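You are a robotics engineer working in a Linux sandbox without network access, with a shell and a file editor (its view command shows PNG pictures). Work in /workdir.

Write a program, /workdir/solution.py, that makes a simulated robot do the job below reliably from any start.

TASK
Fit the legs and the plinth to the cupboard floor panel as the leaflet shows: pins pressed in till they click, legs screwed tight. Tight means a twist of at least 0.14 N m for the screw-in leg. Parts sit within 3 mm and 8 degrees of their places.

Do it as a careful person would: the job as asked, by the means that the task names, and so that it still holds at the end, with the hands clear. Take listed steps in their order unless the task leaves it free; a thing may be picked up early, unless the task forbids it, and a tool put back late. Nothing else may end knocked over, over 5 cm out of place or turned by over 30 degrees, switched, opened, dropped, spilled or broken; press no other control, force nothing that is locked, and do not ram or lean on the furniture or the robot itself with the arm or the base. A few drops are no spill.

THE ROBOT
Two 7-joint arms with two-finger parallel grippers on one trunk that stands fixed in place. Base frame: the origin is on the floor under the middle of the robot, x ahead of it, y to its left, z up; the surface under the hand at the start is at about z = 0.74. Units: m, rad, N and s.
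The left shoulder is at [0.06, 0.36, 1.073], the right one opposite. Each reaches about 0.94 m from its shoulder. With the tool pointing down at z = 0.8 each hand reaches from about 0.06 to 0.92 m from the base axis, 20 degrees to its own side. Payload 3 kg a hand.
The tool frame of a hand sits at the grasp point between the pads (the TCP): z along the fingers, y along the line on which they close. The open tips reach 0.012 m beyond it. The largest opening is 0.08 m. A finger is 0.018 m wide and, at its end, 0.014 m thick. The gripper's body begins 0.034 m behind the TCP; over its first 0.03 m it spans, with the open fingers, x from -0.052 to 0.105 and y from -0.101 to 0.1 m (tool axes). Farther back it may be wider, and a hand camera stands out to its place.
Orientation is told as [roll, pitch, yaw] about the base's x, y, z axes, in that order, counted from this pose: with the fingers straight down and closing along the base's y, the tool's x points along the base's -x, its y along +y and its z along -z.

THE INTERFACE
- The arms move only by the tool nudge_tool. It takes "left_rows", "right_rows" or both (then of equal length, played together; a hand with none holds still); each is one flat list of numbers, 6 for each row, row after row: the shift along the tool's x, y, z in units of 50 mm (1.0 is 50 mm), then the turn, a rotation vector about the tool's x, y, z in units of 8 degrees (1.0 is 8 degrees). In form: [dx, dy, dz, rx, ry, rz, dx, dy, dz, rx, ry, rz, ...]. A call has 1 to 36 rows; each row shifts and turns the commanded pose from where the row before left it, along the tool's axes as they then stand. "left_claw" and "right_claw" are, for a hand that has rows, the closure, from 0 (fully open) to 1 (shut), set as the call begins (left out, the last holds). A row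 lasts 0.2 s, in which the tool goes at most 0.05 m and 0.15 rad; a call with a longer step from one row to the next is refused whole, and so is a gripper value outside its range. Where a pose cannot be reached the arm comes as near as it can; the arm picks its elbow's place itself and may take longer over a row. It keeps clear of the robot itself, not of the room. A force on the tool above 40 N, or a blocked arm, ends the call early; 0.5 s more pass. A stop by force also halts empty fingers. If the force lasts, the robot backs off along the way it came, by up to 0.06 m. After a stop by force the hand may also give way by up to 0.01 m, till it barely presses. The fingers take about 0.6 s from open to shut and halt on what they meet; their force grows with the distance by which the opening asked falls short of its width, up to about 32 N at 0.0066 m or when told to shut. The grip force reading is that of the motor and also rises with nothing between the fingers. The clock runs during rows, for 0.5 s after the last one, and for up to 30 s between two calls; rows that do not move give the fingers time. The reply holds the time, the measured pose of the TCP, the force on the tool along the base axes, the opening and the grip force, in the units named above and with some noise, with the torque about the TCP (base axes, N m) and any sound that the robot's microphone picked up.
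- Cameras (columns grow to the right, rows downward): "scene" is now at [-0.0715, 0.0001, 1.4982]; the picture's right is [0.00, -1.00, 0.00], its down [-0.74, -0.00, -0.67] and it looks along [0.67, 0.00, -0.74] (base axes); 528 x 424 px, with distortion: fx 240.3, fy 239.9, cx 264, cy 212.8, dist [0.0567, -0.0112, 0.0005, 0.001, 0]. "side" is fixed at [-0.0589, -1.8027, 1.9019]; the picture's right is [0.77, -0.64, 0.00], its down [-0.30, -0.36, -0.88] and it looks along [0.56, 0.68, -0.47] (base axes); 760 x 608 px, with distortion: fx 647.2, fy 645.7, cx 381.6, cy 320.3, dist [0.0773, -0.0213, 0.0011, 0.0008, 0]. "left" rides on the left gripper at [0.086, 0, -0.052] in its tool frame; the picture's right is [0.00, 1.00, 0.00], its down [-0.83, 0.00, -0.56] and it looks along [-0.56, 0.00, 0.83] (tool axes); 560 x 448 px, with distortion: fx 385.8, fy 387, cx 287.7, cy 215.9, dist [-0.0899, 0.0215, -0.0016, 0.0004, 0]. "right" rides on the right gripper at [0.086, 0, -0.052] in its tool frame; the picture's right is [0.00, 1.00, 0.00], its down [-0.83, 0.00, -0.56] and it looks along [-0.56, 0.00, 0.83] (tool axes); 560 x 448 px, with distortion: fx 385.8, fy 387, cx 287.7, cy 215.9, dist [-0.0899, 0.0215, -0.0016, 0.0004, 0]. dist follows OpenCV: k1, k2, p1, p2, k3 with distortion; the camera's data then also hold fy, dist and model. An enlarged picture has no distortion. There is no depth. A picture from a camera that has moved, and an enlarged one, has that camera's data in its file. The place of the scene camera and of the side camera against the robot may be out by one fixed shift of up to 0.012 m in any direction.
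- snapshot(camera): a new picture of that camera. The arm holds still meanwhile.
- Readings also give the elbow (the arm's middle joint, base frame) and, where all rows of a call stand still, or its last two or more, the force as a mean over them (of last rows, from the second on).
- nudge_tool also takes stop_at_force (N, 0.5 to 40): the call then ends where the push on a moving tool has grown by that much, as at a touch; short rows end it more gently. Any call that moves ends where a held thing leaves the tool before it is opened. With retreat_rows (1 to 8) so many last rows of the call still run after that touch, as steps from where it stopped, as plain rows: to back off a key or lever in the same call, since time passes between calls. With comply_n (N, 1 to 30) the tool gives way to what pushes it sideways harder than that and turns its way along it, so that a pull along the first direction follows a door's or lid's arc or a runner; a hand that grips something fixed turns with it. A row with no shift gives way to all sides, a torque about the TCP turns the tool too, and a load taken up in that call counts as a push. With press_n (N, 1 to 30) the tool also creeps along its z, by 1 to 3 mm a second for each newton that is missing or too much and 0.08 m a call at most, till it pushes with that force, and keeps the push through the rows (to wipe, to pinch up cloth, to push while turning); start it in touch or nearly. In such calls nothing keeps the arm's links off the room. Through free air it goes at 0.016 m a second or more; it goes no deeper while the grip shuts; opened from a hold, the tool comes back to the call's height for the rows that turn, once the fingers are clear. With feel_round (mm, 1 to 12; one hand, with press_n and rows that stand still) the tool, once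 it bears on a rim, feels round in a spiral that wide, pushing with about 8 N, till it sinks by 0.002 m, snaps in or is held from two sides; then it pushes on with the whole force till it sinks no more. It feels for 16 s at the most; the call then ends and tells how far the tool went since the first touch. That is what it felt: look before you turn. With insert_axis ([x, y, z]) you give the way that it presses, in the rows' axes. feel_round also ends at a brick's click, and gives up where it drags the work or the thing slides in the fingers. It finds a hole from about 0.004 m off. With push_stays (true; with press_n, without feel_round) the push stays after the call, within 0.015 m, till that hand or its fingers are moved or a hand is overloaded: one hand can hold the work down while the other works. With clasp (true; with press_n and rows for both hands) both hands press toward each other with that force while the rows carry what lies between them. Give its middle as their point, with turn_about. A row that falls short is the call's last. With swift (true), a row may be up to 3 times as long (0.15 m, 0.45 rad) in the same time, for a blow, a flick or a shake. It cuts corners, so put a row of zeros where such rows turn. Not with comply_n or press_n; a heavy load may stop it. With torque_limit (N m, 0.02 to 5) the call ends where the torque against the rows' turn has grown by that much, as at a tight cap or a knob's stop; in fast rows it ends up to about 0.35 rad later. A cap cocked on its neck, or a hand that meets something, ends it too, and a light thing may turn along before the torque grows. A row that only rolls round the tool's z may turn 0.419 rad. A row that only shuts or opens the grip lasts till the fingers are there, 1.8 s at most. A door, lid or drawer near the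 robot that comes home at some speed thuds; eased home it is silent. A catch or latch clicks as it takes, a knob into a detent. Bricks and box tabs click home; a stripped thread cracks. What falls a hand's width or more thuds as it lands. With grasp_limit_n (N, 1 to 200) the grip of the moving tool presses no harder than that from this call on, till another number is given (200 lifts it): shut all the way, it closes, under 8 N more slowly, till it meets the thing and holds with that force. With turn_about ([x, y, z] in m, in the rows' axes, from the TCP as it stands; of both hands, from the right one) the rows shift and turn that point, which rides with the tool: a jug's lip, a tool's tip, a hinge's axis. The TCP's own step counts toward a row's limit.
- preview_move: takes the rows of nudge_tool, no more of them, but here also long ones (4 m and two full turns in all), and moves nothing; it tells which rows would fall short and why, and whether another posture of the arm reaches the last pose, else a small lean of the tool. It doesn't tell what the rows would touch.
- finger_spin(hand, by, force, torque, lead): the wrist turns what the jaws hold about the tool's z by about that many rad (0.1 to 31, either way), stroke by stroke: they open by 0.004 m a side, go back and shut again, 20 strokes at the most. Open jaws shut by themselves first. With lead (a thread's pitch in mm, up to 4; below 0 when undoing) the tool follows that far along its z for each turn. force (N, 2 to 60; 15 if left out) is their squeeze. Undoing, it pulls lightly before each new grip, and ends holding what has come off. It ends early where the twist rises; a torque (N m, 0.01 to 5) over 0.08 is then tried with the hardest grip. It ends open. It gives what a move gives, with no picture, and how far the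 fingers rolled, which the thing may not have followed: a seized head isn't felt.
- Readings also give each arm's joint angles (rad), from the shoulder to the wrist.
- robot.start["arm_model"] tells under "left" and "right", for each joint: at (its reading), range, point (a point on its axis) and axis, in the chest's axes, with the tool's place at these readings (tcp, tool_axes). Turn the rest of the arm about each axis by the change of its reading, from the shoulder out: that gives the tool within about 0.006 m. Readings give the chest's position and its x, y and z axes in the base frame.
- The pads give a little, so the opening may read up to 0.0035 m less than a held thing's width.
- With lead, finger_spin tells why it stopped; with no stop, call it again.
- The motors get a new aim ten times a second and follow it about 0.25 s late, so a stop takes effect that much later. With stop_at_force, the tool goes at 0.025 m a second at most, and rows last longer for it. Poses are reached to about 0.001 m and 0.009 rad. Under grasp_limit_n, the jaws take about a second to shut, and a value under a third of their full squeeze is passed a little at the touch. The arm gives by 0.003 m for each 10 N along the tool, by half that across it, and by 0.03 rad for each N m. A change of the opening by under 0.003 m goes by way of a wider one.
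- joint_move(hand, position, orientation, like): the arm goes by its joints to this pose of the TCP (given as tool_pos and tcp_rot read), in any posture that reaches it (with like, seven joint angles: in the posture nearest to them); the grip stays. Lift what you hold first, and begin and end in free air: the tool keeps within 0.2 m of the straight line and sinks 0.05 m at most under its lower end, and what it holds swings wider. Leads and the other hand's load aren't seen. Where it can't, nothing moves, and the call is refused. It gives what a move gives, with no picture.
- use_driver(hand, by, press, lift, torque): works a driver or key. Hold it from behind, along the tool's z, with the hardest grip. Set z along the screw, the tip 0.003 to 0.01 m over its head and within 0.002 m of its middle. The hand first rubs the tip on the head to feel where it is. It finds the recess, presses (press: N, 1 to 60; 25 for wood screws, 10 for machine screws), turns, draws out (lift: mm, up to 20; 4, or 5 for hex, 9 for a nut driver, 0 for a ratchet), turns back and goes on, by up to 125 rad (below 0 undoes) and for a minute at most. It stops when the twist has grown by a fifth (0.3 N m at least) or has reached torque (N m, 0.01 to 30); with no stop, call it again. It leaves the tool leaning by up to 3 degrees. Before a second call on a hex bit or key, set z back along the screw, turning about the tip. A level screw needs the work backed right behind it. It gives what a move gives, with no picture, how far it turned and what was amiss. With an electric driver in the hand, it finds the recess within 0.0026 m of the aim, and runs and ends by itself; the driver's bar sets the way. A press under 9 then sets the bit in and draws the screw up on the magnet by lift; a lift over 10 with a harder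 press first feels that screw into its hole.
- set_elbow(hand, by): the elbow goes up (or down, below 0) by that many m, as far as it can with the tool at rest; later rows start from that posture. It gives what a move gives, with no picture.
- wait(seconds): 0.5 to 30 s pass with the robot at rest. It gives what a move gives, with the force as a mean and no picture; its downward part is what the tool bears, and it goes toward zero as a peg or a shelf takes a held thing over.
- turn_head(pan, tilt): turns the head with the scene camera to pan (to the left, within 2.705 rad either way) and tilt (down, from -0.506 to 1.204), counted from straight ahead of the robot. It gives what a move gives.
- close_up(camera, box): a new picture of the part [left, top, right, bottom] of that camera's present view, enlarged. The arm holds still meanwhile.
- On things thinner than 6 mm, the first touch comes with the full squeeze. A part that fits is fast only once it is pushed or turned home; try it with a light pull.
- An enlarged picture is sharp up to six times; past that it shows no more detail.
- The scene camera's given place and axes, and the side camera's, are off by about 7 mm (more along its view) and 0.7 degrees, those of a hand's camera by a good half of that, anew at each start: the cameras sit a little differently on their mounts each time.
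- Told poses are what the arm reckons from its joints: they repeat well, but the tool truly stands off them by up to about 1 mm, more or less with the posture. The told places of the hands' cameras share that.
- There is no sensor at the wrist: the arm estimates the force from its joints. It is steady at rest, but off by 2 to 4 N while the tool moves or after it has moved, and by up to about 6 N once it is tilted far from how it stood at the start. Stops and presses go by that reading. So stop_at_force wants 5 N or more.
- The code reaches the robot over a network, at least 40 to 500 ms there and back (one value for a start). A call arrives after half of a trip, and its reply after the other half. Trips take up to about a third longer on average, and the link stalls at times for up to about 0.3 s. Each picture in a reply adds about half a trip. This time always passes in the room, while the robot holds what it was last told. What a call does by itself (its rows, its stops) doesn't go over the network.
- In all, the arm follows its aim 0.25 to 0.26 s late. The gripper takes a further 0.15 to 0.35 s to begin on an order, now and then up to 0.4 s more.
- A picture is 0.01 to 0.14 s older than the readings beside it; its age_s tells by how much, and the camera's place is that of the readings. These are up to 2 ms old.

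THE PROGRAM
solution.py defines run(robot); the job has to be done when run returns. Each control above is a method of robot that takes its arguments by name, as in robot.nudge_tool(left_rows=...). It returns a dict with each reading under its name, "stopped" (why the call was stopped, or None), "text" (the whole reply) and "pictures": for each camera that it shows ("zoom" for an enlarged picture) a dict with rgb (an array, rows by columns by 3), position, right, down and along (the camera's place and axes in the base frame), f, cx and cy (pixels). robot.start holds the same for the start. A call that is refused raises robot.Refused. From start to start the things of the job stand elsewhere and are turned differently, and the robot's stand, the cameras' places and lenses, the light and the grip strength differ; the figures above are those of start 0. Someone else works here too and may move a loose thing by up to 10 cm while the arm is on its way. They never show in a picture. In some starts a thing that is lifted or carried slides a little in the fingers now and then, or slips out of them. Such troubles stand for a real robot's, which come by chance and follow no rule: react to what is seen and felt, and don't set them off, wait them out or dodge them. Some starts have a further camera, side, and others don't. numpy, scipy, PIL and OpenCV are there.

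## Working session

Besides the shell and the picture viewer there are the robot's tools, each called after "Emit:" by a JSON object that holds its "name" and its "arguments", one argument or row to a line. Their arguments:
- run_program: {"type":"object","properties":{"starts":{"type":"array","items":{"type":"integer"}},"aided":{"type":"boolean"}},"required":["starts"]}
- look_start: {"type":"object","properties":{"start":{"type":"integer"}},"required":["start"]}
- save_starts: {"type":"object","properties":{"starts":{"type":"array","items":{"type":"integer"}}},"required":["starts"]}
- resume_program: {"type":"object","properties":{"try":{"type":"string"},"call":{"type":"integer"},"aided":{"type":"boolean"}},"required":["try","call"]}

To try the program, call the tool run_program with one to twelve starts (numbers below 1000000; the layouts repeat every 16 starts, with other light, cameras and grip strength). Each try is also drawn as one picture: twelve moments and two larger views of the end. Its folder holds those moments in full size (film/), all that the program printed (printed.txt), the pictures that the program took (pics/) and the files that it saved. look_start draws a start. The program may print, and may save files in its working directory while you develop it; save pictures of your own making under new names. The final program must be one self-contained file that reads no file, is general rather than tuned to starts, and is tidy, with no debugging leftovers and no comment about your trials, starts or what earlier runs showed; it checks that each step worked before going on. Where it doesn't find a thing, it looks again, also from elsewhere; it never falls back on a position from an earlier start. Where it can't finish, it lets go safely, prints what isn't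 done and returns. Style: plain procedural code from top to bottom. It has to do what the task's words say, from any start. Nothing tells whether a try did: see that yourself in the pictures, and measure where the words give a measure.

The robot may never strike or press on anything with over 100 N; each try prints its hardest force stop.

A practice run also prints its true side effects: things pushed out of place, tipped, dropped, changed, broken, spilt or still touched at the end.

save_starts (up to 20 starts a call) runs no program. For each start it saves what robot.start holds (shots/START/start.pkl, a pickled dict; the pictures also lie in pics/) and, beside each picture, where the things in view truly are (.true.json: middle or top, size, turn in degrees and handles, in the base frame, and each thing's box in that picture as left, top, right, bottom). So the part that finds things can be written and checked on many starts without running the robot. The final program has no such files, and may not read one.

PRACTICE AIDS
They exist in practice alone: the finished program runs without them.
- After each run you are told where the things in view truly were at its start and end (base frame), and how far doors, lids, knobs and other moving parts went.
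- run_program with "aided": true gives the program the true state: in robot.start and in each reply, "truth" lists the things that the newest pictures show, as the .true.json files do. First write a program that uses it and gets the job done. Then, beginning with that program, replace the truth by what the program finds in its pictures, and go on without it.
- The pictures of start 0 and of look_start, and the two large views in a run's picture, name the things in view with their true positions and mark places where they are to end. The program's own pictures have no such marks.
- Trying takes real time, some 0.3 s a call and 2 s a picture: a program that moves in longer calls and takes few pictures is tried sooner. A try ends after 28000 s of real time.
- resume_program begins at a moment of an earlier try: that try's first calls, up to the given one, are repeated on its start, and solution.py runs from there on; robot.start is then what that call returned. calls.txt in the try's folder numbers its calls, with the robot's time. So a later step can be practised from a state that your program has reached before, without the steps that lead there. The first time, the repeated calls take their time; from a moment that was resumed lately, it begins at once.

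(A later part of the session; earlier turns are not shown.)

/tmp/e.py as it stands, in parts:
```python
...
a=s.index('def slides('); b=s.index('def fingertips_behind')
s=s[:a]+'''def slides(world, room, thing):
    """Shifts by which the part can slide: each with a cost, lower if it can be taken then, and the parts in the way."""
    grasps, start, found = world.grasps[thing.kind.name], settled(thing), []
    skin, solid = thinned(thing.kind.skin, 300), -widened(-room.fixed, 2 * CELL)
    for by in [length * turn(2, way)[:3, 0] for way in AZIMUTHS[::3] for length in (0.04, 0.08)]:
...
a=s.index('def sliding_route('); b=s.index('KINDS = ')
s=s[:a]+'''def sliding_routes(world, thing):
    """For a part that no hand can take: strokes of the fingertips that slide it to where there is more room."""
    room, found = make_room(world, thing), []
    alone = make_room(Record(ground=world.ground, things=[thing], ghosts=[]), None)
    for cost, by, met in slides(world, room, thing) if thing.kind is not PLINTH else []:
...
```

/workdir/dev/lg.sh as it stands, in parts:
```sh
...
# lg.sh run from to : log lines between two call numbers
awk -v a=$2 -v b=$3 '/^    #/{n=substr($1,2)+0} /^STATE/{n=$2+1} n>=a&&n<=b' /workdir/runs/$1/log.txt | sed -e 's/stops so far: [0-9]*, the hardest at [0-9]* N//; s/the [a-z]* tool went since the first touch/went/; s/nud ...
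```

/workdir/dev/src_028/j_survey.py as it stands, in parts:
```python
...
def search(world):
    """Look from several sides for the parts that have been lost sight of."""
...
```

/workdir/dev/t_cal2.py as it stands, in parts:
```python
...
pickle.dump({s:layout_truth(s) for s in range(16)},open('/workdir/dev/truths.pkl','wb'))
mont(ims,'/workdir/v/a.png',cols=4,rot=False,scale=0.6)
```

```bash
cd /workdir; grep -n "^ROUTE\|^SEATED\|^INSERT\|^SETBACK\|^CHAOS\|^STOCK\|^FORGET\|lineup" runs/032_start6/log.txt | cut -c1-210 | sed -n 1,75p
```

```text
32:STOCK True pl(154.7,-0.2,-18.0 t0.2 y0.0)0.90 le(144.1,-335.2,3.2 t0.3 y26.4)0.78 le(-45.3,-168.2,14.4 t76.5 y3.5)0.77 le(17.3,-340.6,4.1 t0.4 y-113.9)0.69 le(-174.5,-79.5,4.1 t0.2 y-33.0)0.67 so(52.2,162.9,
34:ROUTE socket (52.2,162.9,0.2 t2.1 y125.9) left c0.0 tool (52.2,162.9,28.2 t0.0 y115.9) mis0 w38   -> (61.5,105.0,0.7 t0.0 y180.0) real 393 cpu 96
53:  lineup mouth (61.5,105.0,0.7 t0.0 y180.0) seat (61.5,105.0,0.7 t0.0 y180.0)
62:INSERT in
67:SEATED True socket [-0.1 -0.1  0.3 -0.1 -0.4 -0.2]
69:ROUTE socket (-126.4,304.5,-1.6 t1.1 y4.4) left c0.2 tool (-126.4,304.5,26.4 t0.0 y14.4) mis0 w38   -> (-61.5,105.0,0.7 t0.0 y0.0) real 445 cpu 101
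90:  lineup mouth (-61.5,105.0,0.7 t0.0 y0.0) seat (-61.5,105.0,0.7 t0.0 y0.0)
97:INSERT in
102:SEATED True socket [ 0.7 -0.7  0.5  0.  -0.2 -0.3]
104:ROUTE socket (-153.6,136.1,-4.4 t27.0 y-109.2) right c1.8 tool (-166.3,136.1,20.5 t27.0 y-118.5) mis0 w38   -> (61.5,-105.0,0.7 t0.0 y180.0) real 487 cpu 107
124:CHAOS socket (-111.0,75.1,96.5 t19.9 y-126.6)
127:SETBACK a socket has slipped out of the right hand
130:FORGET socket (-52.5,15.3,95.4 t13.1 y-145.0)
138:STOCK True so(-63.1,45.7,12.7 t15.0 y-91.7)0.75
140:ROUTE socket (-63.1,45.7,12.7 t15.0 y-91.7) right c1.4 tool (-63.4,38.5,39.8 t15.0 y-91.7) mis0 w38   -> (61.5,-105.0,0.7 t0.0 y180.0) real 539 cpu 114
158:  lineup mouth (61.5,-105.0,0.7 t0.0 y180.0) seat (61.5,-105.0,0.7 t0.0 y180.0)
168:INSERT in
173:SEATED True socket [ 0.   0.1  0.6 -0.1 -0.4  0.3]
175:ROUTE leg (-45.3,-168.2,14.4 t76.5 y3.5) right c5.9 tool (-46.4,-147.3,21.4 t13.5 y-87.1) mis90 w31 HAND PARK -> (-120.0,-260.0,30.3 t0.0 y150.0) real 580 cpu 118
186:SETBACK a leg has slipped out of the right hand
189:FORGET leg (-45.8,-176.0,75.8 t76.3 y-86.8)
196:STOCK True le(-54.5,-207.7,34.8 t64.5 y-40.7)0.73
198:ROUTE leg (-54.5,-207.7,34.8 t64.5 y-40.7) left c5.5 tool (-54.3,-187.0,27.1 t25.5 y-90.5) mis90 w31 HAND PARK -> (-120.0,-260.0,30.3 t0.0 y-60.0) real 624 cpu 126
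214:CHAOS leg (-64.8,-139.3,144.4 t73.1 y85.5)
217:SETBACK a leg has slipped out of the left hand
220:FORGET leg (-65.4,-111.4,139.7 t82.8 y84.3)
228:FORGET leg (-174.5,-79.5,4.1 t0.2 y-33.0)
229:STOCK True le(-165.5,-115.4,3.7 t66.6 y-39.5)0.68 le(-202.1,-61.0,11.3 t32.6 y20.8)0.55
231:ROUTE socket (-13.5,349.9,-4.1 t16.4 y80.0) left c1.2 tool (-13.6,357.3,22.8 t1.4 y90.5) mis14 w38   -> (-61.5,-105.0,0.7 t0.0 y0.0) real 673 cpu 136
252:  lineup mouth (-61.5,-105.0,0.7 t0.0 y0.0) seat (-61.5,-105.0,0.7 t0.0 y0.0)
258:INSERT in
263:SEATED True socket [ 0.6 -0.1  0.5  0.  -0.3 -0.4]
265:ROUTE pin (19.2,-212.0,-1.6 t1.0 y-4.1) right c2.9 tool (19.2,-212.0,14.4 t0.0 y150.0) mis0 w13   -> (24.5,-105.0,4.7 t0.0 y30.0) real 720 cpu 145
288:SEATED True socket [ 0.7  0.1  0.5 -0.1 -0.4  0.4]
289:  lineup mouth (23.8,-105.3,4.7 t0.0 y30.4) seat (23.8,-105.1,4.7 t0.0 y30.4)
301:INSERT clicked
305:ROUTE plinth (154.7,-0.2,-18.0 t0.2 y0.0) left c6.3 tool (146.7,-0.2,71.0 t0.0 y90.0) mis0 w16  PARK -> (-40.0,240.8,-1.2 t0.0 y-90.0) real 779 cpu 153
332:ROUTE pin (200.2,76.4,-1.8 t0.9 y24.7) left c1.5 tool (200.2,76.4,14.2 t0.0 y180.0) mis0 w13   -> (24.5,105.0,4.7 t0.0 y0.0) real 820 cpu 159
351:SEATED True socket [ 0.3  0.2  0.3 -0.1 -0.4  0. ]
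352:  lineup mouth (24.2,104.8,4.7 t0.0 y0.0) seat (24.2,104.8,4.7 t0.0 y0.0)
360:INSERT clicked
364:ROUTE pin (152.0,-182.2,-1.6 t1.2 y16.4) right c2.0 tool (152.0,-182.2,14.4 t0.0 y-140.0) mis0 w13   -> (-24.5,-105.0,4.7 t0.0 y130.0) real 857 cpu 163
384:SEATED True socket [ 0.8  0.   0.6  0.  -0.2 -0.8]
385:  lineup mouth (-23.7,-105.5,4.7 t0.0 y129.2) seat (-23.7,-105.0,4.7 t0.0 y129.2)
393:INSERT clicked
397:ROUTE pin (224.5,-84.0,-2.0 t0.5 y-27.5) left c4.4 tool (220.3,-85.5,16.6 t23.0 y20.0) mis22 w13   -> (-24.5,105.0,4.7 t0.0 y160.0) real 897 cpu 165
420:SEATED True socket [ 0.3 -0.5  0.4 -0.  -0.  -0.6]
421:  lineup mouth (-24.2,104.1,4.7 t0.0 y159.4) seat (-24.2,104.5,4.7 t0.0 y159.4)
429:INSERT clicked
433:ROUTE clip (196.4,222.0,-17.3 t0.0 y-67.6) left c1.5 tool (196.4,222.0,-0.7 t0.0 y132.4) mis0 w47   -> (-61.5,105.0,5.5 t0.0 y0.0) real 940 cpu 168
451:  lineup mouth (-62.0,104.6,5.5 t0.0 y-0.0) seat (-62.0,104.6,5.5 t0.0 y-0.0)
457:INSERT in
462:SEATED True clip [-0.5 -0.3  0.3  0.   0.  -0.3]
464:ROUTE plinth (-40.5,239.4,-1.4 t0.2 y-89.9) left c8.8 tool (-40.5,247.4,87.6 t0.0 y0.1) mis0 w16  PARK -> (199.2,60.0,-17.2 t0.0 y0.0) real 975 cpu 172
491:ROUTE leg (-202.1,-61.0,11.3 t32.6 y20.8) right c5.2 tool (-174.1,-79.3,63.5 t32.6 y-149.2) mis0 w54  PARK -> (160.0,-200.0,4.3 t0.0 y-30.0) real 1015 cpu 178
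497:FORGET leg (-197.9,-58.4,11.2 t31.4 y143.1)
498:SETBACK a leg isn't where it was
506:STOCK True le(-177.0,-77.0,3.6 t0.4 y134.1)0.55
508:ROUTE leg (-177.0,-77.0,3.6 t0.4 y134.1) right c4.5 tool (-177.0,-77.0,65.6 t0.0 y-170.0) mis0 w54  PARK -> (-100.0,-300.0,30.3 t0.0 y0.0) real 1068 cpu 190
535:ROUTE leg (-165.5,-115.4,3.7 t66.6 y-39.5) right c5.7 tool (-153.0,-100.5,14.2 t30.4 y-132.0) mis90 w31 HAND PARK -> (-160.0,20.0,4.3 t0.0 y-90.0) real 1104 cpu 194
598:ROUTE clip (117.6,325.0,-17.5 t0.1 y13.6) left c0.2 tool (117.6,325.0,-3.4 t0.0 y-146.4) mis0 w47   -> (-61.5,-105.0,5.5 t0.0 y0.0) real 1181 cpu 198
624:  lineup mouth (-61.4,-105.1,5.5 t0.0 y-0.0) seat (-61.4,-105.1,5.5 t0.0 y-0.0)
630:INSERT in
635:SEATED True clip [-0.6 -0.1  0.5 -0.   0.1 -0. ]
637:ROUTE leg (-159.1,19.7,5.3 t0.4 y-87.8) left c0.0 tool (-159.1,19.7,67.3 t0.0 y-180.0) mis0 w54   -> (61.5,105.0,34.2 t0.0 y0.0) real 1228 cpu 202
652:CHAOS leg (-12.3,76.0,117.3 t0.1 y0.7)
655:SETBACK a leg has slipped out of the left hand
658:FORGET leg (61.6,104.8,117.3 t0.0 y0.2)
663:STOCK True le(31.3,53.1,18.6 t80.4 y10.7)0.59
665:ROUTE leg (144.1,-335.2,3.2 t0.3 y26.4) right c0.4 tool (144.1,-335.2,65.2 t0.0 y-60.0) mis0 w54   -> (61.5,-105.0,34.2 t0.0 y-120.0) real 1273 cpu 213
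682:CHAOS leg (103.7,-221.4,116.3 t0.3 y-59.9)
685:SETBACK a leg has slipped out of the right hand
688:FORGET leg (87.6,-177.6,116.2 t0.4 y-82.4)
694:STOCK True le(62.6,-249.9,16.4 t87.3 y31.6)0.79
696:ROUTE leg (17.3,-340.6,4.1 t0.4 y-113.9) right c0.4 tool (17.3,-340.6,66.1 t0.0 y-20.0) mis0 w54   -> (61.5,-105.0,34.2 t0.0 y-160.0) real 1327 cpu 221
```

```bash
cd /workdir; grep -n "^ROUTE\|^SEATED\|^INSERT\|^SETBACK\|^CHAOS\|^STOCK\|^FORGET\|lineup\|SCREWED" runs/032_start6/log.txt | cut -c1-190 | sed -n 76,175p; cat runs/032_start6/printed.txt
```

```text
711:CHAOS leg (53.5,-150.2,116.7 t0.2 y-129.0)
714:SETBACK a leg has slipped out of the right hand
717:FORGET leg (59.8,-116.5,115.9 t0.2 y-152.4)
723:FORGET leg (62.6,-249.9,16.4 t87.3 y31.6)
724:STOCK False le(48.7,-171.4,12.0 t76.5 y-6.9)0.75
729:STOCK False 
734:STOCK True le(13.0,-302.7,0.3 t79.9 y14.8)0.70
736:ROUTE leg (-99.9,-300.6,31.6 t0.2 y1.8) right c0.4 tool (-99.9,-300.6,93.6 t0.0 y-20.0) mis0 w54   -> (61.5,-105.0,34.2 t0.0 y-160.0) real 1444 cpu 251
757:  lineup mouth (61.4,-105.2,34.2 t0.0 y-160.0) seat (61.4,-105.2,34.2 t0.0 y-160.0)
763:INSERT in
782:SEATED True leg [ 1.   0.3  0.4 -0.2  0.   0.1]
783:SCREWED True
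787:ROUTE leg (31.3,53.1,18.6 t80.4 y10.7) left c5.0 tool (35.8,32.2,24.3 t9.6 y102.1) mis90 w31 HAND  -> (-61.5,-105.0,34.2 t0.0 y0.0) real 1574 cpu 261
830:CHAOS leg (-61.0,-104.7,121.6 t0.2 y0.4)
833:SETBACK a leg has slipped out of the right hand
836:FORGET leg (-61.8,-104.5,96.2 t0.2 y-0.1)
845:STOCK True le(-62.1,-105.6,46.2 t1.1 y-17.5)0.69
847:ROUTE leg (-62.1,-105.6,46.2 t1.1 y-17.5) left c0.2 tool (-62.1,-105.6,108.2 t0.0 y180.0) mis0 w54   -> (61.5,105.0,34.2 t0.0 y0.0) real 1696 cpu 271
870:  lineup mouth (61.4,105.0,34.2 t0.0 y-0.0) seat (61.4,105.0,34.2 t0.0 y-0.0)
876:INSERT in
882:SEATED True leg [ 0.9  0.2  0.5 -0.   0.2  0. ]
883:SCREWED True
887:ROUTE leg (13.0,-302.7,0.3 t79.9 y14.8) right c6.1 tool (32.2,-360.2,11.7 t22.0 y103.1) mis59 w54  PARK -> (-60.0,-280.0,30.3 t0.0 y-90.0) real 1809 cpu 279
914:ROUTE leg (-60.7,-279.9,29.7 t0.2 y-90.0) right c0.4 tool (-60.7,-279.9,91.7 t0.0 y-20.0) mis0 w54   -> (-61.5,-105.0,34.2 t0.0 y-160.0) real 1851 cpu 281
929:CHAOS leg (-58.6,-262.5,117.0 t0.1 y-10.4)
932:SETBACK a leg has slipped out of the right hand
935:FORGET leg (-59.0,-237.4,116.5 t0.2 y-34.3)
941:STOCK True le(-43.0,-209.5,26.7 t88.3 y-15.4)0.76
943:ROUTE leg (-43.0,-209.5,26.7 t88.3 y-15.4) right c4.6 tool (-36.7,-188.5,29.4 t1.7 y-106.7) mis90 w31 HAND  -> (-61.5,105.0,34.2 t0.0 y0.0) real 1903 cpu 296
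961:CHAOS leg (-29.3,-0.9,130.0 t44.9 y-90.2)
964:SETBACK a leg has slipped out of the right hand
967:FORGET leg (-29.3,-0.9,130.0 t44.7 y-90.6)
976:STOCK True le(129.1,-95.2,12.6 t88.6 y-15.5)0.74
978:ROUTE leg (48.7,-171.4,12.0 t76.5 y-6.9) right c5.6 tool (32.7,-229.4,26.7 t53.9 y59.3) mis22 w54  PARK -> (60.0,-240.0,20.3 t0.0 y-60.0) real 1964 cpu 305
994:CHAOS leg (28.1,-193.6,152.1 t65.5 y159.8)
997:SETBACK a leg has slipped out of the right hand
1000:FORGET leg (22.8,-198.6,145.4 t58.7 y174.6)
1007:STOCK False 
1012:STOCK False 
1014:ROUTE plinth (200.3,59.9,-17.4 t0.1 y0.0) left c11.7 tool (192.3,59.9,71.6 t0.0 y90.0) mis0 w16  PARK -> (-40.0,279.2,-1.2 t0.0 y90.0) real 2070 cpu 344
1039:ROUTE leg (129.1,-95.2,12.6 t88.6 y-15.5) left c6.8 tool (147.5,-34.1,15.3 t32.8 y-100.3) mis59 w54  PARK -> (-160.0,0.0,4.3 t0.0 y90.0) real 2116 cpu 348
1054:SETBACK a leg has slipped out of the left hand
1057:FORGET leg (81.7,-70.3,174.2 t86.2 y135.2)
1065:STOCK False le(117.7,-82.7,10.8 t89.6 y-10.9)0.70
1069:STOCK False 
1071:ROUTE leg (117.7,-82.7,10.8 t89.6 y-10.9) left c6.7 tool (130.7,-20.3,15.5 t31.1 y-95.4) mis59 w54  PARK -> (-160.0,0.0,4.3 t0.0 y90.0) real 2190 cpu 371
1096:ROUTE leg (-158.1,-0.1,3.5 t0.3 y92.1) left c0.0 tool (-158.1,-0.1,65.5 t0.0 y-180.0) mis0 w54   -> (-61.5,105.0,34.2 t0.0 y0.0) real 2224 cpu 373
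1116:  lineup mouth (-61.7,105.3,34.2 t0.0 y0.0) seat (-61.7,105.3,34.2 t0.0 y0.0)
1123:INSERT None
1129:  lineup mouth (-61.5,105.0,34.2 t0.0 y0.0) seat (-61.5,105.0,34.2 t0.0 y0.0)
1136:INSERT None
1142:  lineup mouth (-61.5,105.0,34.2 t0.0 y0.0) seat (-61.5,105.0,34.2 t0.0 y0.0)
1150:INSERT in
1184:SCREWED False
1189:ROUTE none []
1222:STOCK False le(244.7,-337.3,3.6 t82.9 y28.4)0.47
1224:ROUTE leg (244.7,-337.3,3.6 t82.9 y28.4) right c7.0 tool (199.9,-291.0,14.6 t47.8 y-67.9) mis38 w54  PARK -> (140.0,-320.0,4.3 t0.0 y-60.0) real 2748 cpu 441
1226:FORGET leg (244.7,-337.3,3.6 t82.9 y28.4)
1227:SETBACK something has been moved
1234:STOCK False le(244.9,-337.4,3.7 t84.3 y10.8)0.57
1238:STOCK False 
1240:ROUTE leg (244.9,-337.4,3.7 t84.3 y10.8) right c7.4 tool (200.5,-291.1,13.5 t42.9 y-64.8) mis45 w54  PARK -> (140.0,-320.0,4.3 t0.0 y-60.0) real 2808 cpu 459
1278:ROUTE leg (139.1,-318.7,4.0 t0.7 y-59.7) right c0.4 tool (139.1,-318.7,66.0 t0.0 y-60.0) mis0 w54   -> (-61.5,-105.0,34.2 t0.0 y-120.0) real 2851 cpu 462
1302:  lineup mouth (-61.8,-104.7,34.2 t0.0 y-120.0) seat (-61.8,-104.7,34.2 t0.0 y-120.0)
1308:INSERT in
1321:SEATED True leg [ 0.4 -0.4  0.8 -0.1  0.1  0. ]
1322:SCREWED True
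1326:ROUTE none []
1360:STOCK False 
1362:ROUTE none []
1406:STOCK False 
Setback: a socket has slipped out of the right hand
Setback: a leg has slipped out of the right hand
Setback: a leg has slipped out of the left hand
Setback: a leg isn't where it was
Setback: a leg has slipped out of the left hand
Setback: a leg has slipped out of the right hand
Setback: a leg has slipped out of the right hand
Setback: a leg has slipped out of the right hand
Setback: a leg has slipped out of the right hand
Setback: a leg has slipped out of the right hand
Setback: a leg has slipped out of the right hand
Setback: a leg has slipped out of the left hand
Not done: a leg is in its socket but didn't come tight
Setback: something has been moved
Not done: 1 x plinth
```

View /workdir/runs/032_start6/film.png

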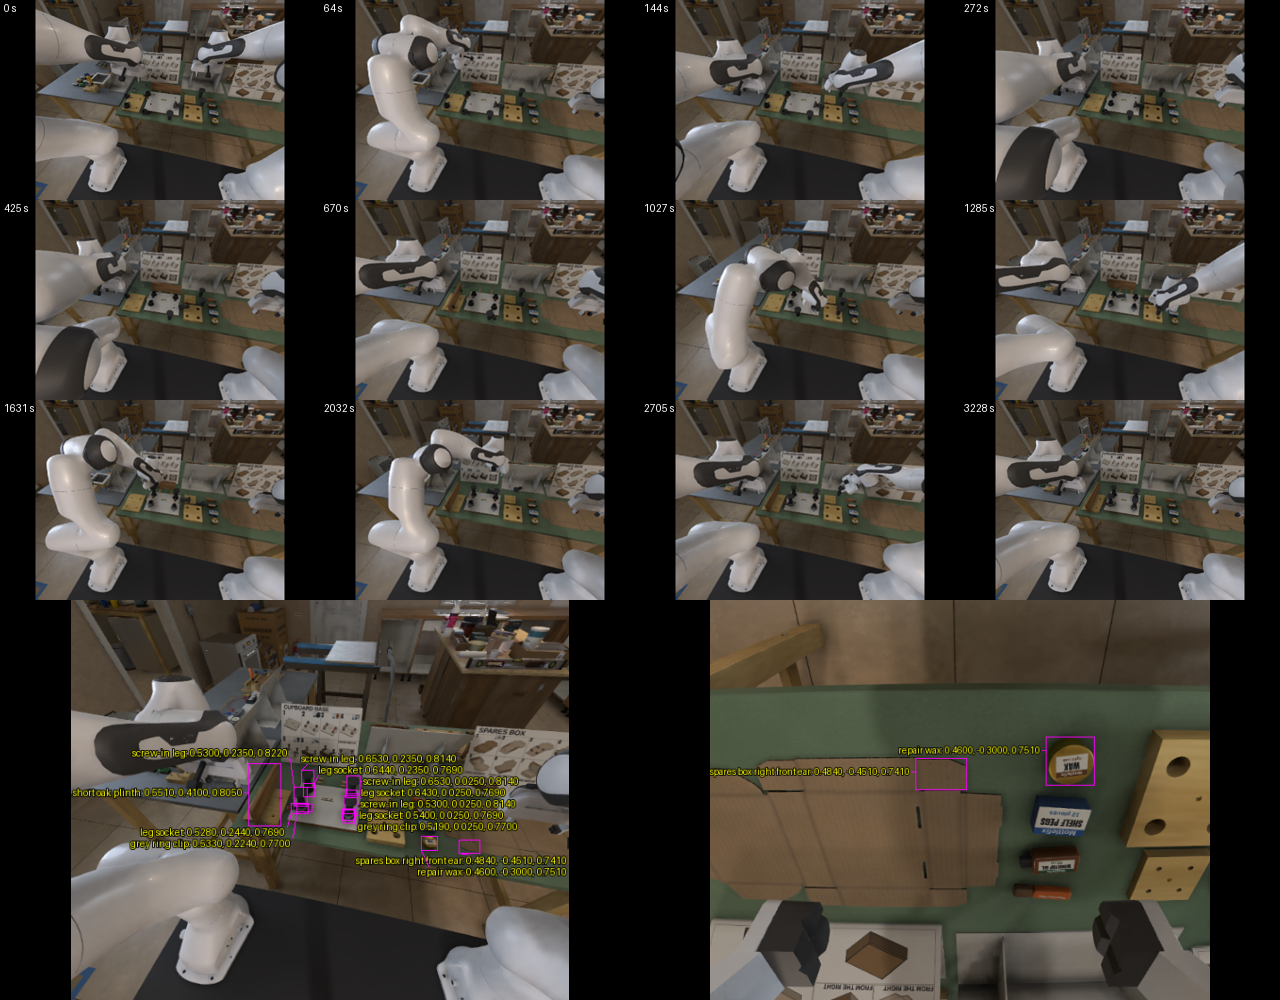

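```bash
cd /workdir; sed -n 397,432p runs/032_start6/log.txt | cut -c1-230 | sed -e 's/stops so far: [0-9]*, the hardest at [0-9]* N//; s/  */ /g'; sed -n 1105,1186p runs/032_start6/log.txt | grep -v refit | cut -c1-260 | sed -e 's/stops so far: [0-9]*, the hardest at [0-9]* N//; s/  */ /g'; ls runs/032_start6/dbg | awk -F_ '$1>335 && $1<915' | grep jpg | tr '\n' ' '
```

```text
ROUTE pin (224.5,-84.0,-2.0 t0.5 y-27.5) left c4.4 tool (220.3,-85.5,16.6 t23.0 y20.0) mis22 w13 -> (-24.5,105.0,4.7 t0.0 y160.0) real 897 cpu 165
UNWIND right [-0.2 0.9 0.9 1.8 -0.9 0.9 -1.7]
 #326 710s r nudge_ rows=9 (-27.0,-106.7,340.0 t1.0 y-10.7) F [ 0.6 0.3 -0.4] o20.5 
 #327 714s r joint_ position=[0.58, -0.25, 1.12] orientation=[0, 0, 0] like=[0.11254447938692859, -0.08135037762454074, 0.09320955105691922, 2.0368510302923912, 0.00823099700085856, 1.18594768673859, 0.2022121779795254] (-10.3,
 #328 716s r nudge_ rows=11 (-241.0,-550.5,293.1 t0.2 y-179.7) F [0.2 0.3 0.6] o20.5 
 #329 722s l nudge_ rows=27 claw=0.74 (203.7,-90.9,128.2 t23.0 y20.1) F [-0.1 1.2 -1.9] o20.9 
 refit pin grade 0.93 (224.4,-84.2,-2.0 t0.0 y0.0) moved [-0.1 -0.3 -0. -0. 0. 0. ]
 #331 727s l nudge_ rows=6 stop_at_force=12 (203.8,-91.6,57.8 t23.0 y20.1) F [ 1. -0.7 -1.7] o20.9 
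 refit pin grade 0.91 (224.1,-84.7,-2.1 t0.3 y-0.4) moved [-0.3 -0.5 -0.1 -0.1 0.2 -0.4]
 #333 728s l nudge_ rows=2 (203.8,-92.4,58.2 t22.9 y19.5) F [ 1.3 -0.3 -1.7] o20.9 
 #334 730s l nudge_ rows=4 stop_at_force=9 (217.4,-87.1,23.4 t22.9 y19.5) F [ 0.7 0.3 -1.2] o20.9 
 #335 731s l nudge_ rows=2 stop_at_force=9 (219.7,-85.4,16.1 t22.4 y19.5) F [ 0.9 0.6 -1.6] o20.9 
 #336 732s l nudge_ rows=1 claw=1.0 (220.0,-85.9,17.2 t22.4 y19.5) F [ 0.5 0.7 -1.2] o12.2 
 #337 734s l nudge_ rows=5 stop_at_force=16 (220.5,-86.3,49.1 t22.4 y19.5) F [ 0.6 0.5 -1.1] o12.2 
 #338 736s l nudge_ rows=4 (220.6,-86.0,78.4 t22.4 y19.5) F [ 1. 0.3 -1. ] o12.2 
 refit pin grade 0.93 (224.6,-84.7,59.5 t1.1 y-1.2) moved [-0.5 -0.4 -0.4 0.2 -0.6 1.1]
 refit pin grade 0.93 (224.5,-84.8,59.2 t1.6 y-3.1) moved [-0.6 -0.2 -0.2 0.1 -0.6 3. ]
 grip [-4.1 -0.5 19.1] axis [ 39.5 1.1 -91.9]
 #340 744s l nudge_ rows=34 (-22.0,105.3,52.3 t23.0 y-178.9) F [ 1.2 1.6 -1.5] o12.2 
 refit pin grade 0.94 (-26.2,105.1,33.2 t0.4 y159.6) moved [-0.1 0. 0.1 0.1 -0. 0.5]
 refit pin grade 0.94 (-26.0,105.2,32.9 t0.6 y158.7) moved [-0.4 0.1 0.3 0. 0.1 1.5]
 grip [-4.1 -0.5 19.1] axis [ 39.5 1.5 -91.8]
 refit socket grade 0.88 (-61.2,104.5,1.1 t0.0 y-0.6) moved [-0.4 0.2 -0.1 -0. 0.2 -0.3]
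SEATED True socket [ 0.3 -0.5 0.4 -0. -0. -0.6]
 lineup mouth (-24.2,104.1,4.7 t0.0 y159.4) seat (-24.2,104.5,4.7 t0.0 y159.4)
 #343 746s l nudge_ rows=2 (-20.7,104.2,45.1 t23.2 y-178.8) F [ 1. 1.5 -1.4] o12.2 
 #344 747s l nudge_ rows=2 (-20.7,104.2,45.0 t23.2 y-178.7) F [ 1.1 1.3 -1.3] o12.2 
 #345 748s l nudge_ rows=2 (-19.8,104.5,44.8 t23.2 y-178.7) F [ 1.3 0.9 -1.2] o12.2 
 #346 750s l nudge_ rows=9 stop_at_force=7 (-19.6,104.8,28.7 t23.2 y-179.3) F [ 1.9 0.8 -3.7] o12.2 stopped in row 9 (left hand): the force on the tool changed by as much as was asked; the commanded pose now lies on the row's 
 #347 752s l nudge_ rows=3 press_n=26 (-20.3,105.0,23.6 t23.0 y-179.3) F [ 3.9 -0.6 15.3] o12.2 heard: snap 
 held at (-24.0,104.7,4.3 t0.4 y159.2)
 #348 752s l nudge_ rows=1 (-20.3,105.0,23.7 t23.1 y-179.4) F [ 5.5 -0.5 0.9] o12.2 
INSERT clicked
 #349 754s l nudge_ rows=2 claw=0.75 (-20.3,105.0,23.7 t23.1 y-179.4) F [ 0.9 1. -1.3] o20.2 
 #350 756s l nudge_ rows=6 (-4.3,105.0,64.0 t23.1 y-179.4) F [ 1. 0.9 -1.2] o20.2 
STATE 350
 #879 2100s l nudge_ rows=1 claw=1.0 (-158.5,-3.1,67.0 t0.5 y179.3) F [ 0.6 1.1 -0.8] o54.7 
 #880 2102s l nudge_ rows=5 stop_at_force=16 (-158.6,-3.1,98.3 t0.5 y179.3) F [ 1.2 1. -2.8] o54.7 
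 #881 2104s l nudge_ rows=4 (-158.7,-3.9,128.6 t0.5 y179.3) F [ 0.3 1.5 -3.3] o54.7 
 grip [ 0.5 -0.3 62. ] axis [ 0.2 0. -100. ]
 #883 2107s l nudge_ rows=10 (-60.6,105.2,157.4 t0.5 y179.6) F [-0.1 1.9 -3.3] o54.7 
 grip [ 0.5 -0.3 62. ] axis [ 0.3 0.1 -100. ]
 lineup mouth (-61.7,105.3,34.2 t0.0 y0.0) seat (-61.7,105.3,34.2 t0.0 y0.0)
 #886 2109s l nudge_ rows=4 (-61.1,105.9,122.6 t0.2 y179.6) F [-0.4 1.8 -2.4] o54.4 
 #887 2111s l nudge_ rows=7 stop_at_force=7 (-60.6,105.1,114.6 t0.2 y179.6) F [-0.8 2.4 -1.4] o54.4 stopped in row 6 (left hand): the force on the tool changed by as much as was asked; the commanded pose now lies on the row's line, as far along as the tool
 #888 2128s l nudge_ rows=3 press_n=14 feel_round=2.5 (-61.8,106.9,114.3 t0.7 y177.9) F [-0.5 -4.7 5.9] o54.4 the left tool went since the first touch: [-0.0012, 0.0015, -0.0002] 
 held at (-62.3,105.9,52.3 t0.7 y-1.8)
 #889 2129s l nudge_ rows=1 (-61.4,107.2,114.5 t0.9 y178.7) F [-0.1 -3.2 -0.2] o54.4 
 #890 2130s l nudge_ rows=2 stop_at_force=20 (-61.3,107.4,123.3 t0.9 y178.7) F [ 1.4 -2.5 -7.9] o54.4 
INSERT None
 #891 2132s l nudge_ rows=6 (-60.1,106.5,159.9 t0.9 y179.9) F [ 0.4 1. -2.3] o54.4 heard: pop 
 grip [ 2.5 -0.2 66.9] axis [ -2.1 -0.2 -100. ]
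 lineup mouth (-61.5,105.0,34.2 t0.0 y0.0) seat (-61.5,105.0,34.2 t0.0 y0.0)
 #894 2134s l nudge_ rows=4 (-58.8,104.9,127.6 t1.3 y-180.0) F [ 1.3 1.5 -1.8] o54.4 
 #895 2135s l nudge_ rows=7 stop_at_force=7 (-58.9,104.9,125.1 t1.3 y179.9) F [ 1. 1.2 -1. ] o54.4 stopped in row 3 (left hand): the force on the tool changed by as much as was asked; the commanded pose now lies on the row's line, as far along as the tool
 #896 2152s l nudge_ rows=3 press_n=14 feel_round=2.5 (-59.4,105.8,125.1 t1.4 y178.8) F [-0.3 -1.1 6.3] o54.4 the left tool went since the first touch: [-0.0006, 0.0011, -0.0002] 
 held at (-60.4,105.3,58.2 t0.2 y-1.0)
 #897 2153s l nudge_ rows=1 (-59.2,106.5,124.9 t1.4 y179.7) F [ 0.8 -0.5 -2.6] o54.4 
 #898 2154s l nudge_ rows=1 stop_at_force=20 (-59.7,106.8,130.5 t1.3 y179.7) F [ 0.3 0.6 -3.3] o54.4 
INSERT None
 #899 2156s l nudge_ rows=6 (-60.1,105.1,162.4 t1.1 y-180.0) F [ 0.3 0.9 -2.8] o54.4 
 grip [ 2.7 -0.1 66.8] axis [ -2.1 -0.4 -100. ]
 lineup mouth (-61.5,105.0,34.2 t0.0 y0.0) seat (-61.5,105.0,34.2 t0.0 y0.0)
 #902 2158s l nudge_ rows=4 (-61.8,105.5,127.5 t1.1 y-180.0) F [ 0.6 0.3 -2.1] o54.4 
 #903 2160s l nudge_ rows=7 stop_at_force=7 (-61.7,105.5,124.9 t1.2 y-180.0) F [ 0.9 0.2 -0.6] o54.4 stopped in row 3 (left hand): the force on the tool changed by as much as was asked; the commanded pose now lies on the row's line, as far along as the too
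 #904 2165s l nudge_ rows=3 press_n=14 feel_round=2.5 (-61.8,103.4,114.2 t1.9 y179.9) F [ 0.5 1.3 -0.7] o54.4 the left tool went since the first touch: [-0.0004, -0.0018, -0.0107] | stopped in row 3 (left hand): it sank and bears again, or is held from two
 held at (-62.4,104.0,47.4 t1.0 y0.0)
 #905 2166s l nudge_ rows=3 press_n=6 (-62.0,103.6,114.1 t2.0 y-180.0) F [0.3 1.9 6.4] o54.4 
 held at (-62.4,104.1,47.3 t1.0 y0.1)
 #906 2167s l nudge_ rows=1 (-62.0,103.5,114.2 t1.9 y-180.0) F [ 0.7 1.9 -0.8] o54.4 
INSERT in
 #907 2168s l nudge_ rows=1 claw=0.12 (-62.0,103.5,114.2 t1.9 y-180.0) F [ 0.7 1.3 -1.8] o69.5 
 #908 2169s l nudge_ rows=2 (-62.9,103.1,109.8 t0.2 y-179.9) F [ 0.3 0.8 -1.9] o69.5 
 #909 2170s l nudge_ rows=2 (-62.8,103.2,109.7 t0.2 y-179.9) F [ 0.4 0.7 -2. ] o69.5 
 #910 2172s l nudge_ rows=2 (-62.8,103.2,109.7 t0.2 y-179.9) F [ 0.3 0.7 -2.1] o69.5 
 #911 2173s l nudge_ rows=2 (-62.8,103.4,109.7 t0.3 y-180.0) F [ 0.4 0.9 -2. ] o69.5 
 #912 2240s l finger by=31 force=20 torque=0.25 lead=4 (-63.5,105.3,106.8 t0.2 y-71.3) F [ 0.1 1.1 -2.3] o69.8 fingers rolled: 20.071 | strokes: 7 J[-0.91 0.45 1.11 2.41 -0.71 0.64 -3.62] low 258/258
 #914 2241s l nudge_ rows=1 claw=0.12 (-63.5,105.2,106.8 t0.2 y-71.3) F [ 0. 1.3 -2.1] o69.8 
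 #915 2242s l nudge_ rows=2 (-61.4,104.9,105.4 t0.3 y-71.2) F [ 0. 1. -1.9] o69.8 
 #916 2305s l finger by=31 force=20 torque=0.25 lead=4 (-62.6,104.1,103.5 t0.7 y-62.1) F [ 0.3 0.6 -1.6] o69.8 fingers rolled: 15.533 | strokes: 6 J[-0.67 0.32 0.88 2.43 -0.5 0.55 -3.6 ] low 254/253
 #918 2307s l nudge_ rows=1 claw=0.12 (-62.6,104.1,103.6 t0.7 y-62.1) F [ 0.1 0.3 -1.7] o69.8 
 #919 2308s l nudge_ rows=2 (-61.8,105.4,104.7 t0.2 y-62.1) F [ 0.3 1. -1.9] o69.8 
 #920 2371s l finger by=31 force=20 torque=0.25 lead=4 (-62.2,104.1,104.8 t0.9 y-62.5) F [ 1.2 1.8 -2. ] o69.8 fingers rolled: 15.708 | strokes: 6 J[-0.63 0.3 0.84 2.44 -0.46 0.54 -3.63] low 254/254
 #922 2372s l nudge_ rows=1 claw=0.12 (-62.2,104.1,104.8 t0.9 y-62.5) F [ 1.4 1.9 -2.3] o69.8 
 #923 2373s l nudge_ rows=2 (-61.2,105.7,104.2 t0.3 y-62.5) F [ 1.1 1.6 -2.5] o69.8 
 #924 2374s l nudge_ rows=2 (-61.2,105.6,104.3 t0.3 y-62.4) F [ 1.4 1.8 -2.8] o69.8 
 #925 2375s l nudge_ rows=2 (-61.2,105.3,104.5 t0.3 y-62.5) F [ 1.3 1.9 -2.6] o69.8 
 #926 2438s l finger by=31 force=20 torque=0.25 lead=4 (-62.3,104.3,104.7 t0.4 y-63.0) F [ 0. 0.4 -1.8] o69.8 fingers rolled: 15.708 | strokes: 6 J[-0.66 0.31 0.88 2.43 -0.48 0.56 -3.64] low 256/255
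SCREWED False
 #928 2440s l nudge_ rows=2 claw=0.13 (-62.3,104.3,104.7 t0.4 y-63.0) F [-0.3 0.5 -1.9] o69.8 
 #929 2442s l nudge_ rows=6 (-62.7,104.2,150.1 t0.4 y-63.0) F [ 0.1 1.2 -0.9] o69.8 
339_pin0.jpg 341_pin0.jpg 342_socket0.jpg 352_clip0.jpg 354_clip1.jpg 361_clip0.jpg 363_clip0.jpg 373_clip0.jpg 373_clip1.jpg 375_plinth0.jpg 377_plinth1.jpg 386_plinth0.jpg 388_plinth0.jpg 394_plinth0.jpg 397_leg0.jpg 399_leg1.jpg 411_leg0.jpg 413_leg1.jpg 420_leg0.jpg 422_leg0.jpg 430_leg0.jpg 432_leg0.jpg 434_leg1.jpg 444_leg0.jpg 446_leg0.jpg 451_leg0.jpg 453_leg1.jpg 467_leg0.jpg 469_leg0.jpg 476_leg0.jpg 478_clip0.jpg 480_clip1.jpg 490_clip0.jpg 492_clip0.jpg 502_clip0.jpg 502_clip1.jpg 504_leg0.jpg 506_leg1.jpg 513_leg0.jpg 528_leg0.jpg 530_leg1.jpg 538_leg0.jpg 553_leg0.jpg 555_leg1.jpg 562_leg0.jpg 591_leg0.jpg 593_leg1.jpg 602_leg0.jpg 604_leg0.jpg 605_socket0.jpg 615_leg0.jpg 621_leg0.jpg 628_leg0.jpg 630_leg1.jpg 637_leg0.jpg 639_leg0.jpg 642_leg0.jpg 644_leg1.jpg 654_leg0.jpg 676_leg0.jpg 678_leg1.jpg 685_leg0.jpg 687_leg0.jpg 688_socket0.jpg 694_leg0.jpg 699_leg0.jpg 701_leg1.jpg 710_leg0.jpg 712_leg0.jpg 717_leg0.jpg 719_leg0.jpg 721_leg1.jpg 728_leg0.jpg 743_leg0.jpg 745_leg1.jpg 755_leg0.jpg 773_leg0.jpg 775_leg1.jpg 782_leg0.jpg 806_plinth0.jpg 808_plinth1.jpg 815_plinth0.jpg 817_plinth0.jpg 822_plinth0.jpg 824_leg0.jpg 826_leg1.jpg 833_leg0.jpg 854_leg0.jpg 856_leg1.jpg 863_leg0.jpg 865_leg0.jpg 870_leg0.jpg 872_leg0.jpg 874_leg1.jpg 882_leg0.jpg 884_leg0.jpg 885_socket0.jpg 892_leg0.jpg 893_socket0.jpg 900_leg0.jpg 901_socket0.jpg 913_leg0.jpg 
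```

```bash
cd /workdir; cat > dev/mo.py <<'P'
# mo.py run name... : montage of dbg pictures -> v/a.png
import sys,cv2,numpy as np
d='/workdir/runs/%s/'%sys.argv[1]
ims=[]
for n in sys.argv[2:]:
    i=cv2.imread(d+'dbg/'+n+'.jpg') if not n.endswith('zoom') else cv2.imread(d+'pics/'+n+'.png')
    i=cv2.resize(i,(560,448)); cv2.putText(i,n,(5,20),0,0.7,(0,255,255),2); ims.append(i)
while len(ims)%3: ims.append(ims[0]*0)
cv2.imwrite('/workdir/v/a.png',np.vstack([np.hstack(ims[k:k+3]) for k in range(0,len(ims),3)]))
P
python dev/mo.py 032_start6 373_clip1 884_leg0 885_socket0 892_leg0 893_socket0 913_leg0
```

```text
(no output)
```

View /workdir/v/a.png

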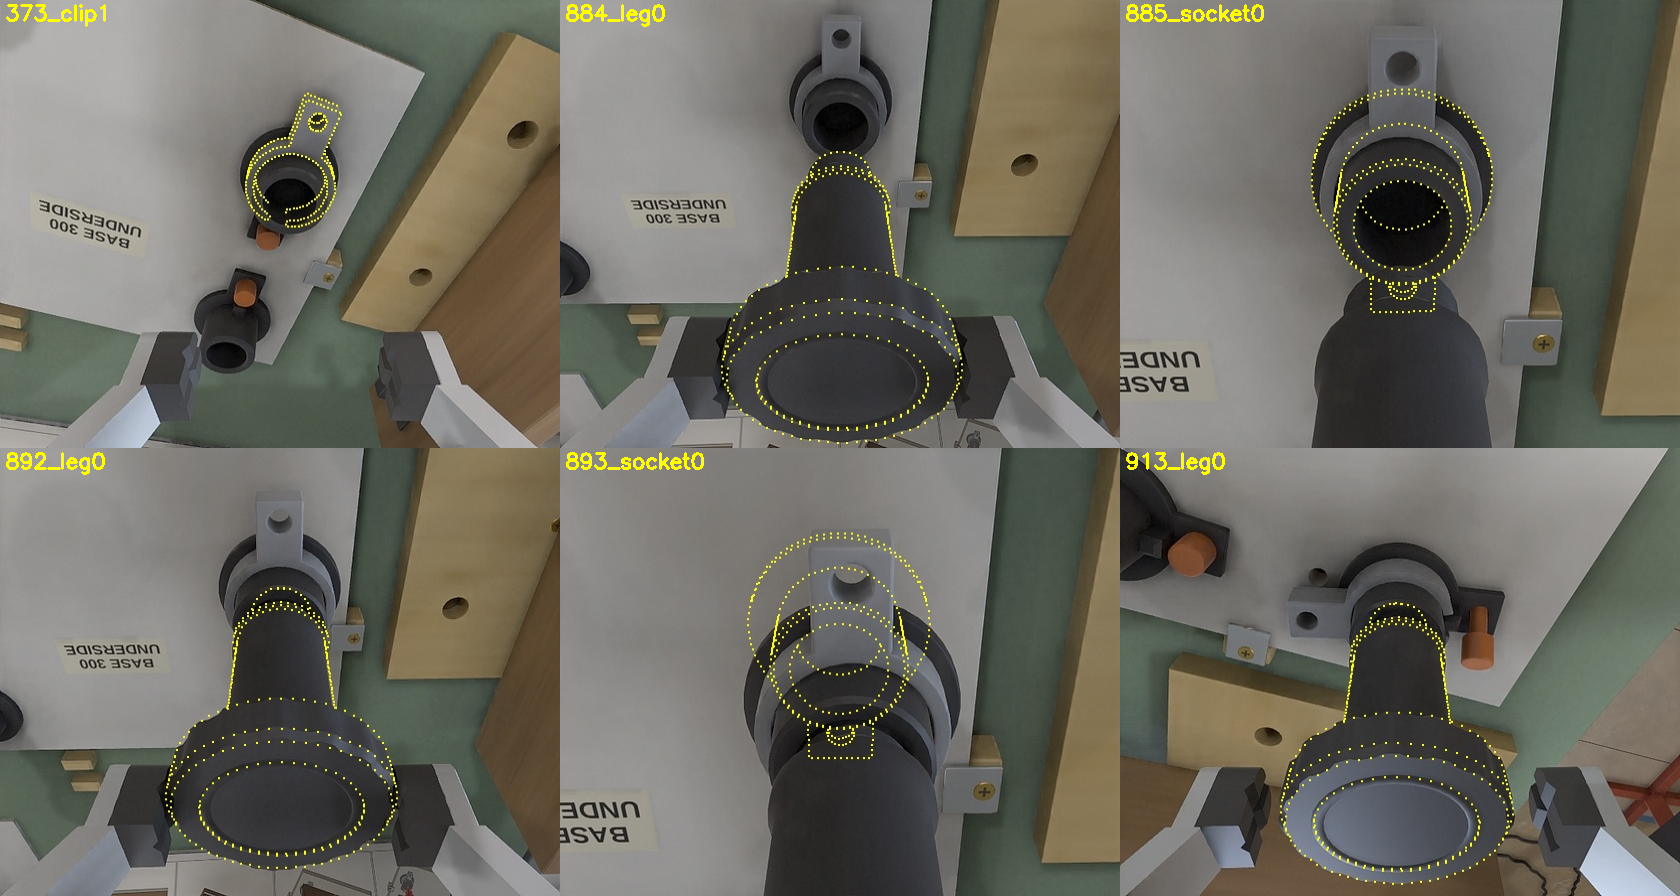

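```bash
cd /workdir; sed -n 1096,1132p runs/032_start6/log.txt | cut -c1-130 | sed -e 's/  */ /g'; python - <<'P'
import glob,re,numpy as np
rows=[]
for f in sorted(glob.glob('/workdir/runs/0[23][0-9]*/log.txt')):
    kind=None;last=None;grip=None
    for l in open(f):
        if l.startswith('ROUTE'): kind=l.split()[1]
        if l.startswith('  grip'): grip=l.strip()
        if l.startswith('  held at'): last=l
        if l.startswith('INSERT') and kind=='leg':
            z=float(re.search(r',([-\d.]+) t',last).group(1)); rows.append(z)
            if abs(z-46.8)>1.3 or 'None' in l: print(f.split('/')[-2],l.strip(),z,grip)
print(len(rows),np.percentile(rows,[0,5,25,50,75,95,100]))
P
```

```text
ROUTE leg (-158.1,-0.1,3.5 t0.3 y92.1) left c0.0 tool (-158.1,-0.1,65.5 t0.0 y-180.0) mis0 w54 -> (-61.5,105.0,34.2 t0.0 y0.0) r
 #871 2089s l nudge_ rows=24 claw=0.23 (-157.9,-0.1,180.0 t0.2 y179.6) F [ 0.5 2.2 -1.6] o61.6 
 refit leg grade 0.76 (-158.5,-3.1,4.1 t0.5 y3.1) moved [-0.2 -3. 0.6 0.2 0.4 3.1]
 #873 2093s l nudge_ rows=6 stop_at_force=12 (-157.9,-3.1,111.2 t0.5 y-176.7) F [ 0.7 1.5 -1.3] o61.6 
 refit leg grade 0.83 (-159.1,-2.9,5.2 t0.5 y-0.4) moved [-0.6 0.2 1.1 0. 0. -3.6]
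 #875 2095s l nudge_ rows=2 (-158.8,-3.2,112.5 t0.5 y179.7) F [-0.1 1.4 -1.7] o61.6 
 #876 2096s l nudge_ rows=2 (-158.7,-3.3,112.5 t0.5 y179.7) F [ 0.1 1.6 -1.9] o61.6 
 #877 2098s l nudge_ rows=4 stop_at_force=9 (-158.5,-3.4,75.0 t0.6 y179.3) F [ 0.5 1.7 -0.9] o61.6 
 #878 2099s l nudge_ rows=2 stop_at_force=9 (-158.5,-3.1,67.2 t0.5 y179.3) F [ 0.9 1.2 -0.7] o61.6 
 #879 2100s l nudge_ rows=1 claw=1.0 (-158.5,-3.1,67.0 t0.5 y179.3) F [ 0.6 1.1 -0.8] o54.7 
 #880 2102s l nudge_ rows=5 stop_at_force=16 (-158.6,-3.1,98.3 t0.5 y179.3) F [ 1.2 1. -2.8] o54.7 
 #881 2104s l nudge_ rows=4 (-158.7,-3.9,128.6 t0.5 y179.3) F [ 0.3 1.5 -3.3] o54.7 
 refit leg grade 0.86 (-159.6,-3.7,66.4 t0.4 y-0.4) moved [ 0.5 -0.3 0.2 0. -0.1 -0. ]
 refit leg grade 0.86 (-159.7,-3.7,66.4 t0.5 y-0.3) moved [ 0.6 -0.3 0.1 0. -0.1 -0.1]
 grip [ 0.5 -0.3 62. ] axis [ 0.2 0. -100. ]
 #883 2107s l nudge_ rows=10 (-60.6,105.2,157.4 t0.5 y179.6) F [-0.1 1.9 -3.3] o54.7 
 refit leg grade 0.86 (-61.4,105.0,95.6 t0.2 y-0.0) moved [ 0.1 0. -0. 0. -0.1 0. ]
 refit leg grade 0.86 (-61.4,105.0,95.6 t0.3 y-0.0) moved [ 0.1 0. -0. 0. -0.1 -0. ]
 grip [ 0.5 -0.3 62. ] axis [ 0.3 0.1 -100. ]
 refit socket grade 0.86 (-61.7,105.3,0.8 t0.2 y0.0) moved [-0.2 0.3 0.1 0. 0.2 -0. ]
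 lineup mouth (-61.7,105.3,34.2 t0.0 y0.0) seat (-61.7,105.3,34.2 t0.0 y0.0)
 #886 2109s l nudge_ rows=4 (-61.1,105.9,122.6 t0.2 y179.6) F [-0.4 1.8 -2.4] o54.4 
 #887 2111s l nudge_ rows=7 stop_at_force=7 (-60.6,105.1,114.6 t0.2 y179.6) F [-0.8 2.4 -1.4] o54.4 stopped in row 6 (left han
 #888 2128s l nudge_ rows=3 press_n=14 feel_round=2.5 (-61.8,106.9,114.3 t0.7 y177.9) F [-0.5 -4.7 5.9] o54.4 the left tool we
 held at (-62.3,105.9,52.3 t0.7 y-1.8)
 #889 2129s l nudge_ rows=1 (-61.4,107.2,114.5 t0.9 y178.7) F [-0.1 -3.2 -0.2] o54.4 
 #890 2130s l nudge_ rows=2 stop_at_force=20 (-61.3,107.4,123.3 t0.9 y178.7) F [ 1.4 -2.5 -7.9] o54.4 
INSERT None
 #891 2132s l nudge_ rows=6 (-60.1,106.5,159.9 t0.9 y179.9) F [ 0.4 1. -2.3] o54.4 heard: pop 
 refit leg grade 0.73 (-63.3,107.0,96.9 t1.7 y0.2) moved [ 1.2 -0.3 1.1 -0.3 1.4 -0. ]
 refit leg grade 0.81 (-62.8,107.2,93.1 t1.6 y0.1) moved [ 0.5 -0.1 4.9 -0.1 1.4 0.2]
 grip [ 2.5 -0.2 66.9] axis [ -2.1 -0.2 -100. ]
 refit socket grade 0.16 (-62.8,104.4,0.7 t0.1 y-0.0) moved [-1.3 -0.6 -0. 0.1 -0. -0. ]
 lineup mouth (-61.5,105.0,34.2 t0.0 y0.0) seat (-61.5,105.0,34.2 t0.0 y0.0)
 #894 2134s l nudge_ rows=4 (-58.8,104.9,127.6 t1.3 y-180.0) F [ 1.3 1.5 -1.8] o54.4 
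 #895 2135s l nudge_ rows=7 stop_at_force=7 (-58.9,104.9,125.1 t1.3 y179.9) F [ 1. 1.2 -1. ] o54.4 stopped in row 3 (left han
 #896 2152s l nudge_ rows=3 press_n=14 feel_round=2.5 (-59.4,105.8,125.1 t1.4 y178.8) F [-0.3 -1.1 6.3] o54.4 the left tool we
024_start16 INSERT in 48.1 grip [ 1.5 -0.  61.7] axis [   0.8   -0.2 -100. ]
026_start34 INSERT None 50.1 grip [ 1.7  0.3 63.1] axis [  -0.5   -0.5 -100. ]
026_start34 INSERT None 49.6 grip [ 3.   0.2 63.4] axis [  -2.    -0.5 -100. ]
029_start62 INSERT in 48.1 grip [ 1.2  0.1 61.9] axis [   0.2    0.3 -100. ]
029_start62 INSERT in 48.3 grip [ 2.   0.1 60.9] axis [  -0.8    0.3 -100. ]
029_start64 INSERT in 48.1 grip [ 2.1  0.  60.9] axis [   0.5   -0.4 -100. ]
029_start71 INSERT None 50.3 grip [ 3.2 -0.3 62.6] axis [  -1.4   -0.4 -100. ]
032_start6 INSERT None 52.3 grip [ 0.5 -0.3 62. ] axis [   0.3    0.1 -100. ]
032_start6 INSERT None 58.2 grip [ 2.5 -0.2 66.9] axis [  -2.1   -0.2 -100. ]
318 [45.5   46.185 46.525 46.8   47.1   47.7   58.2  ]
```

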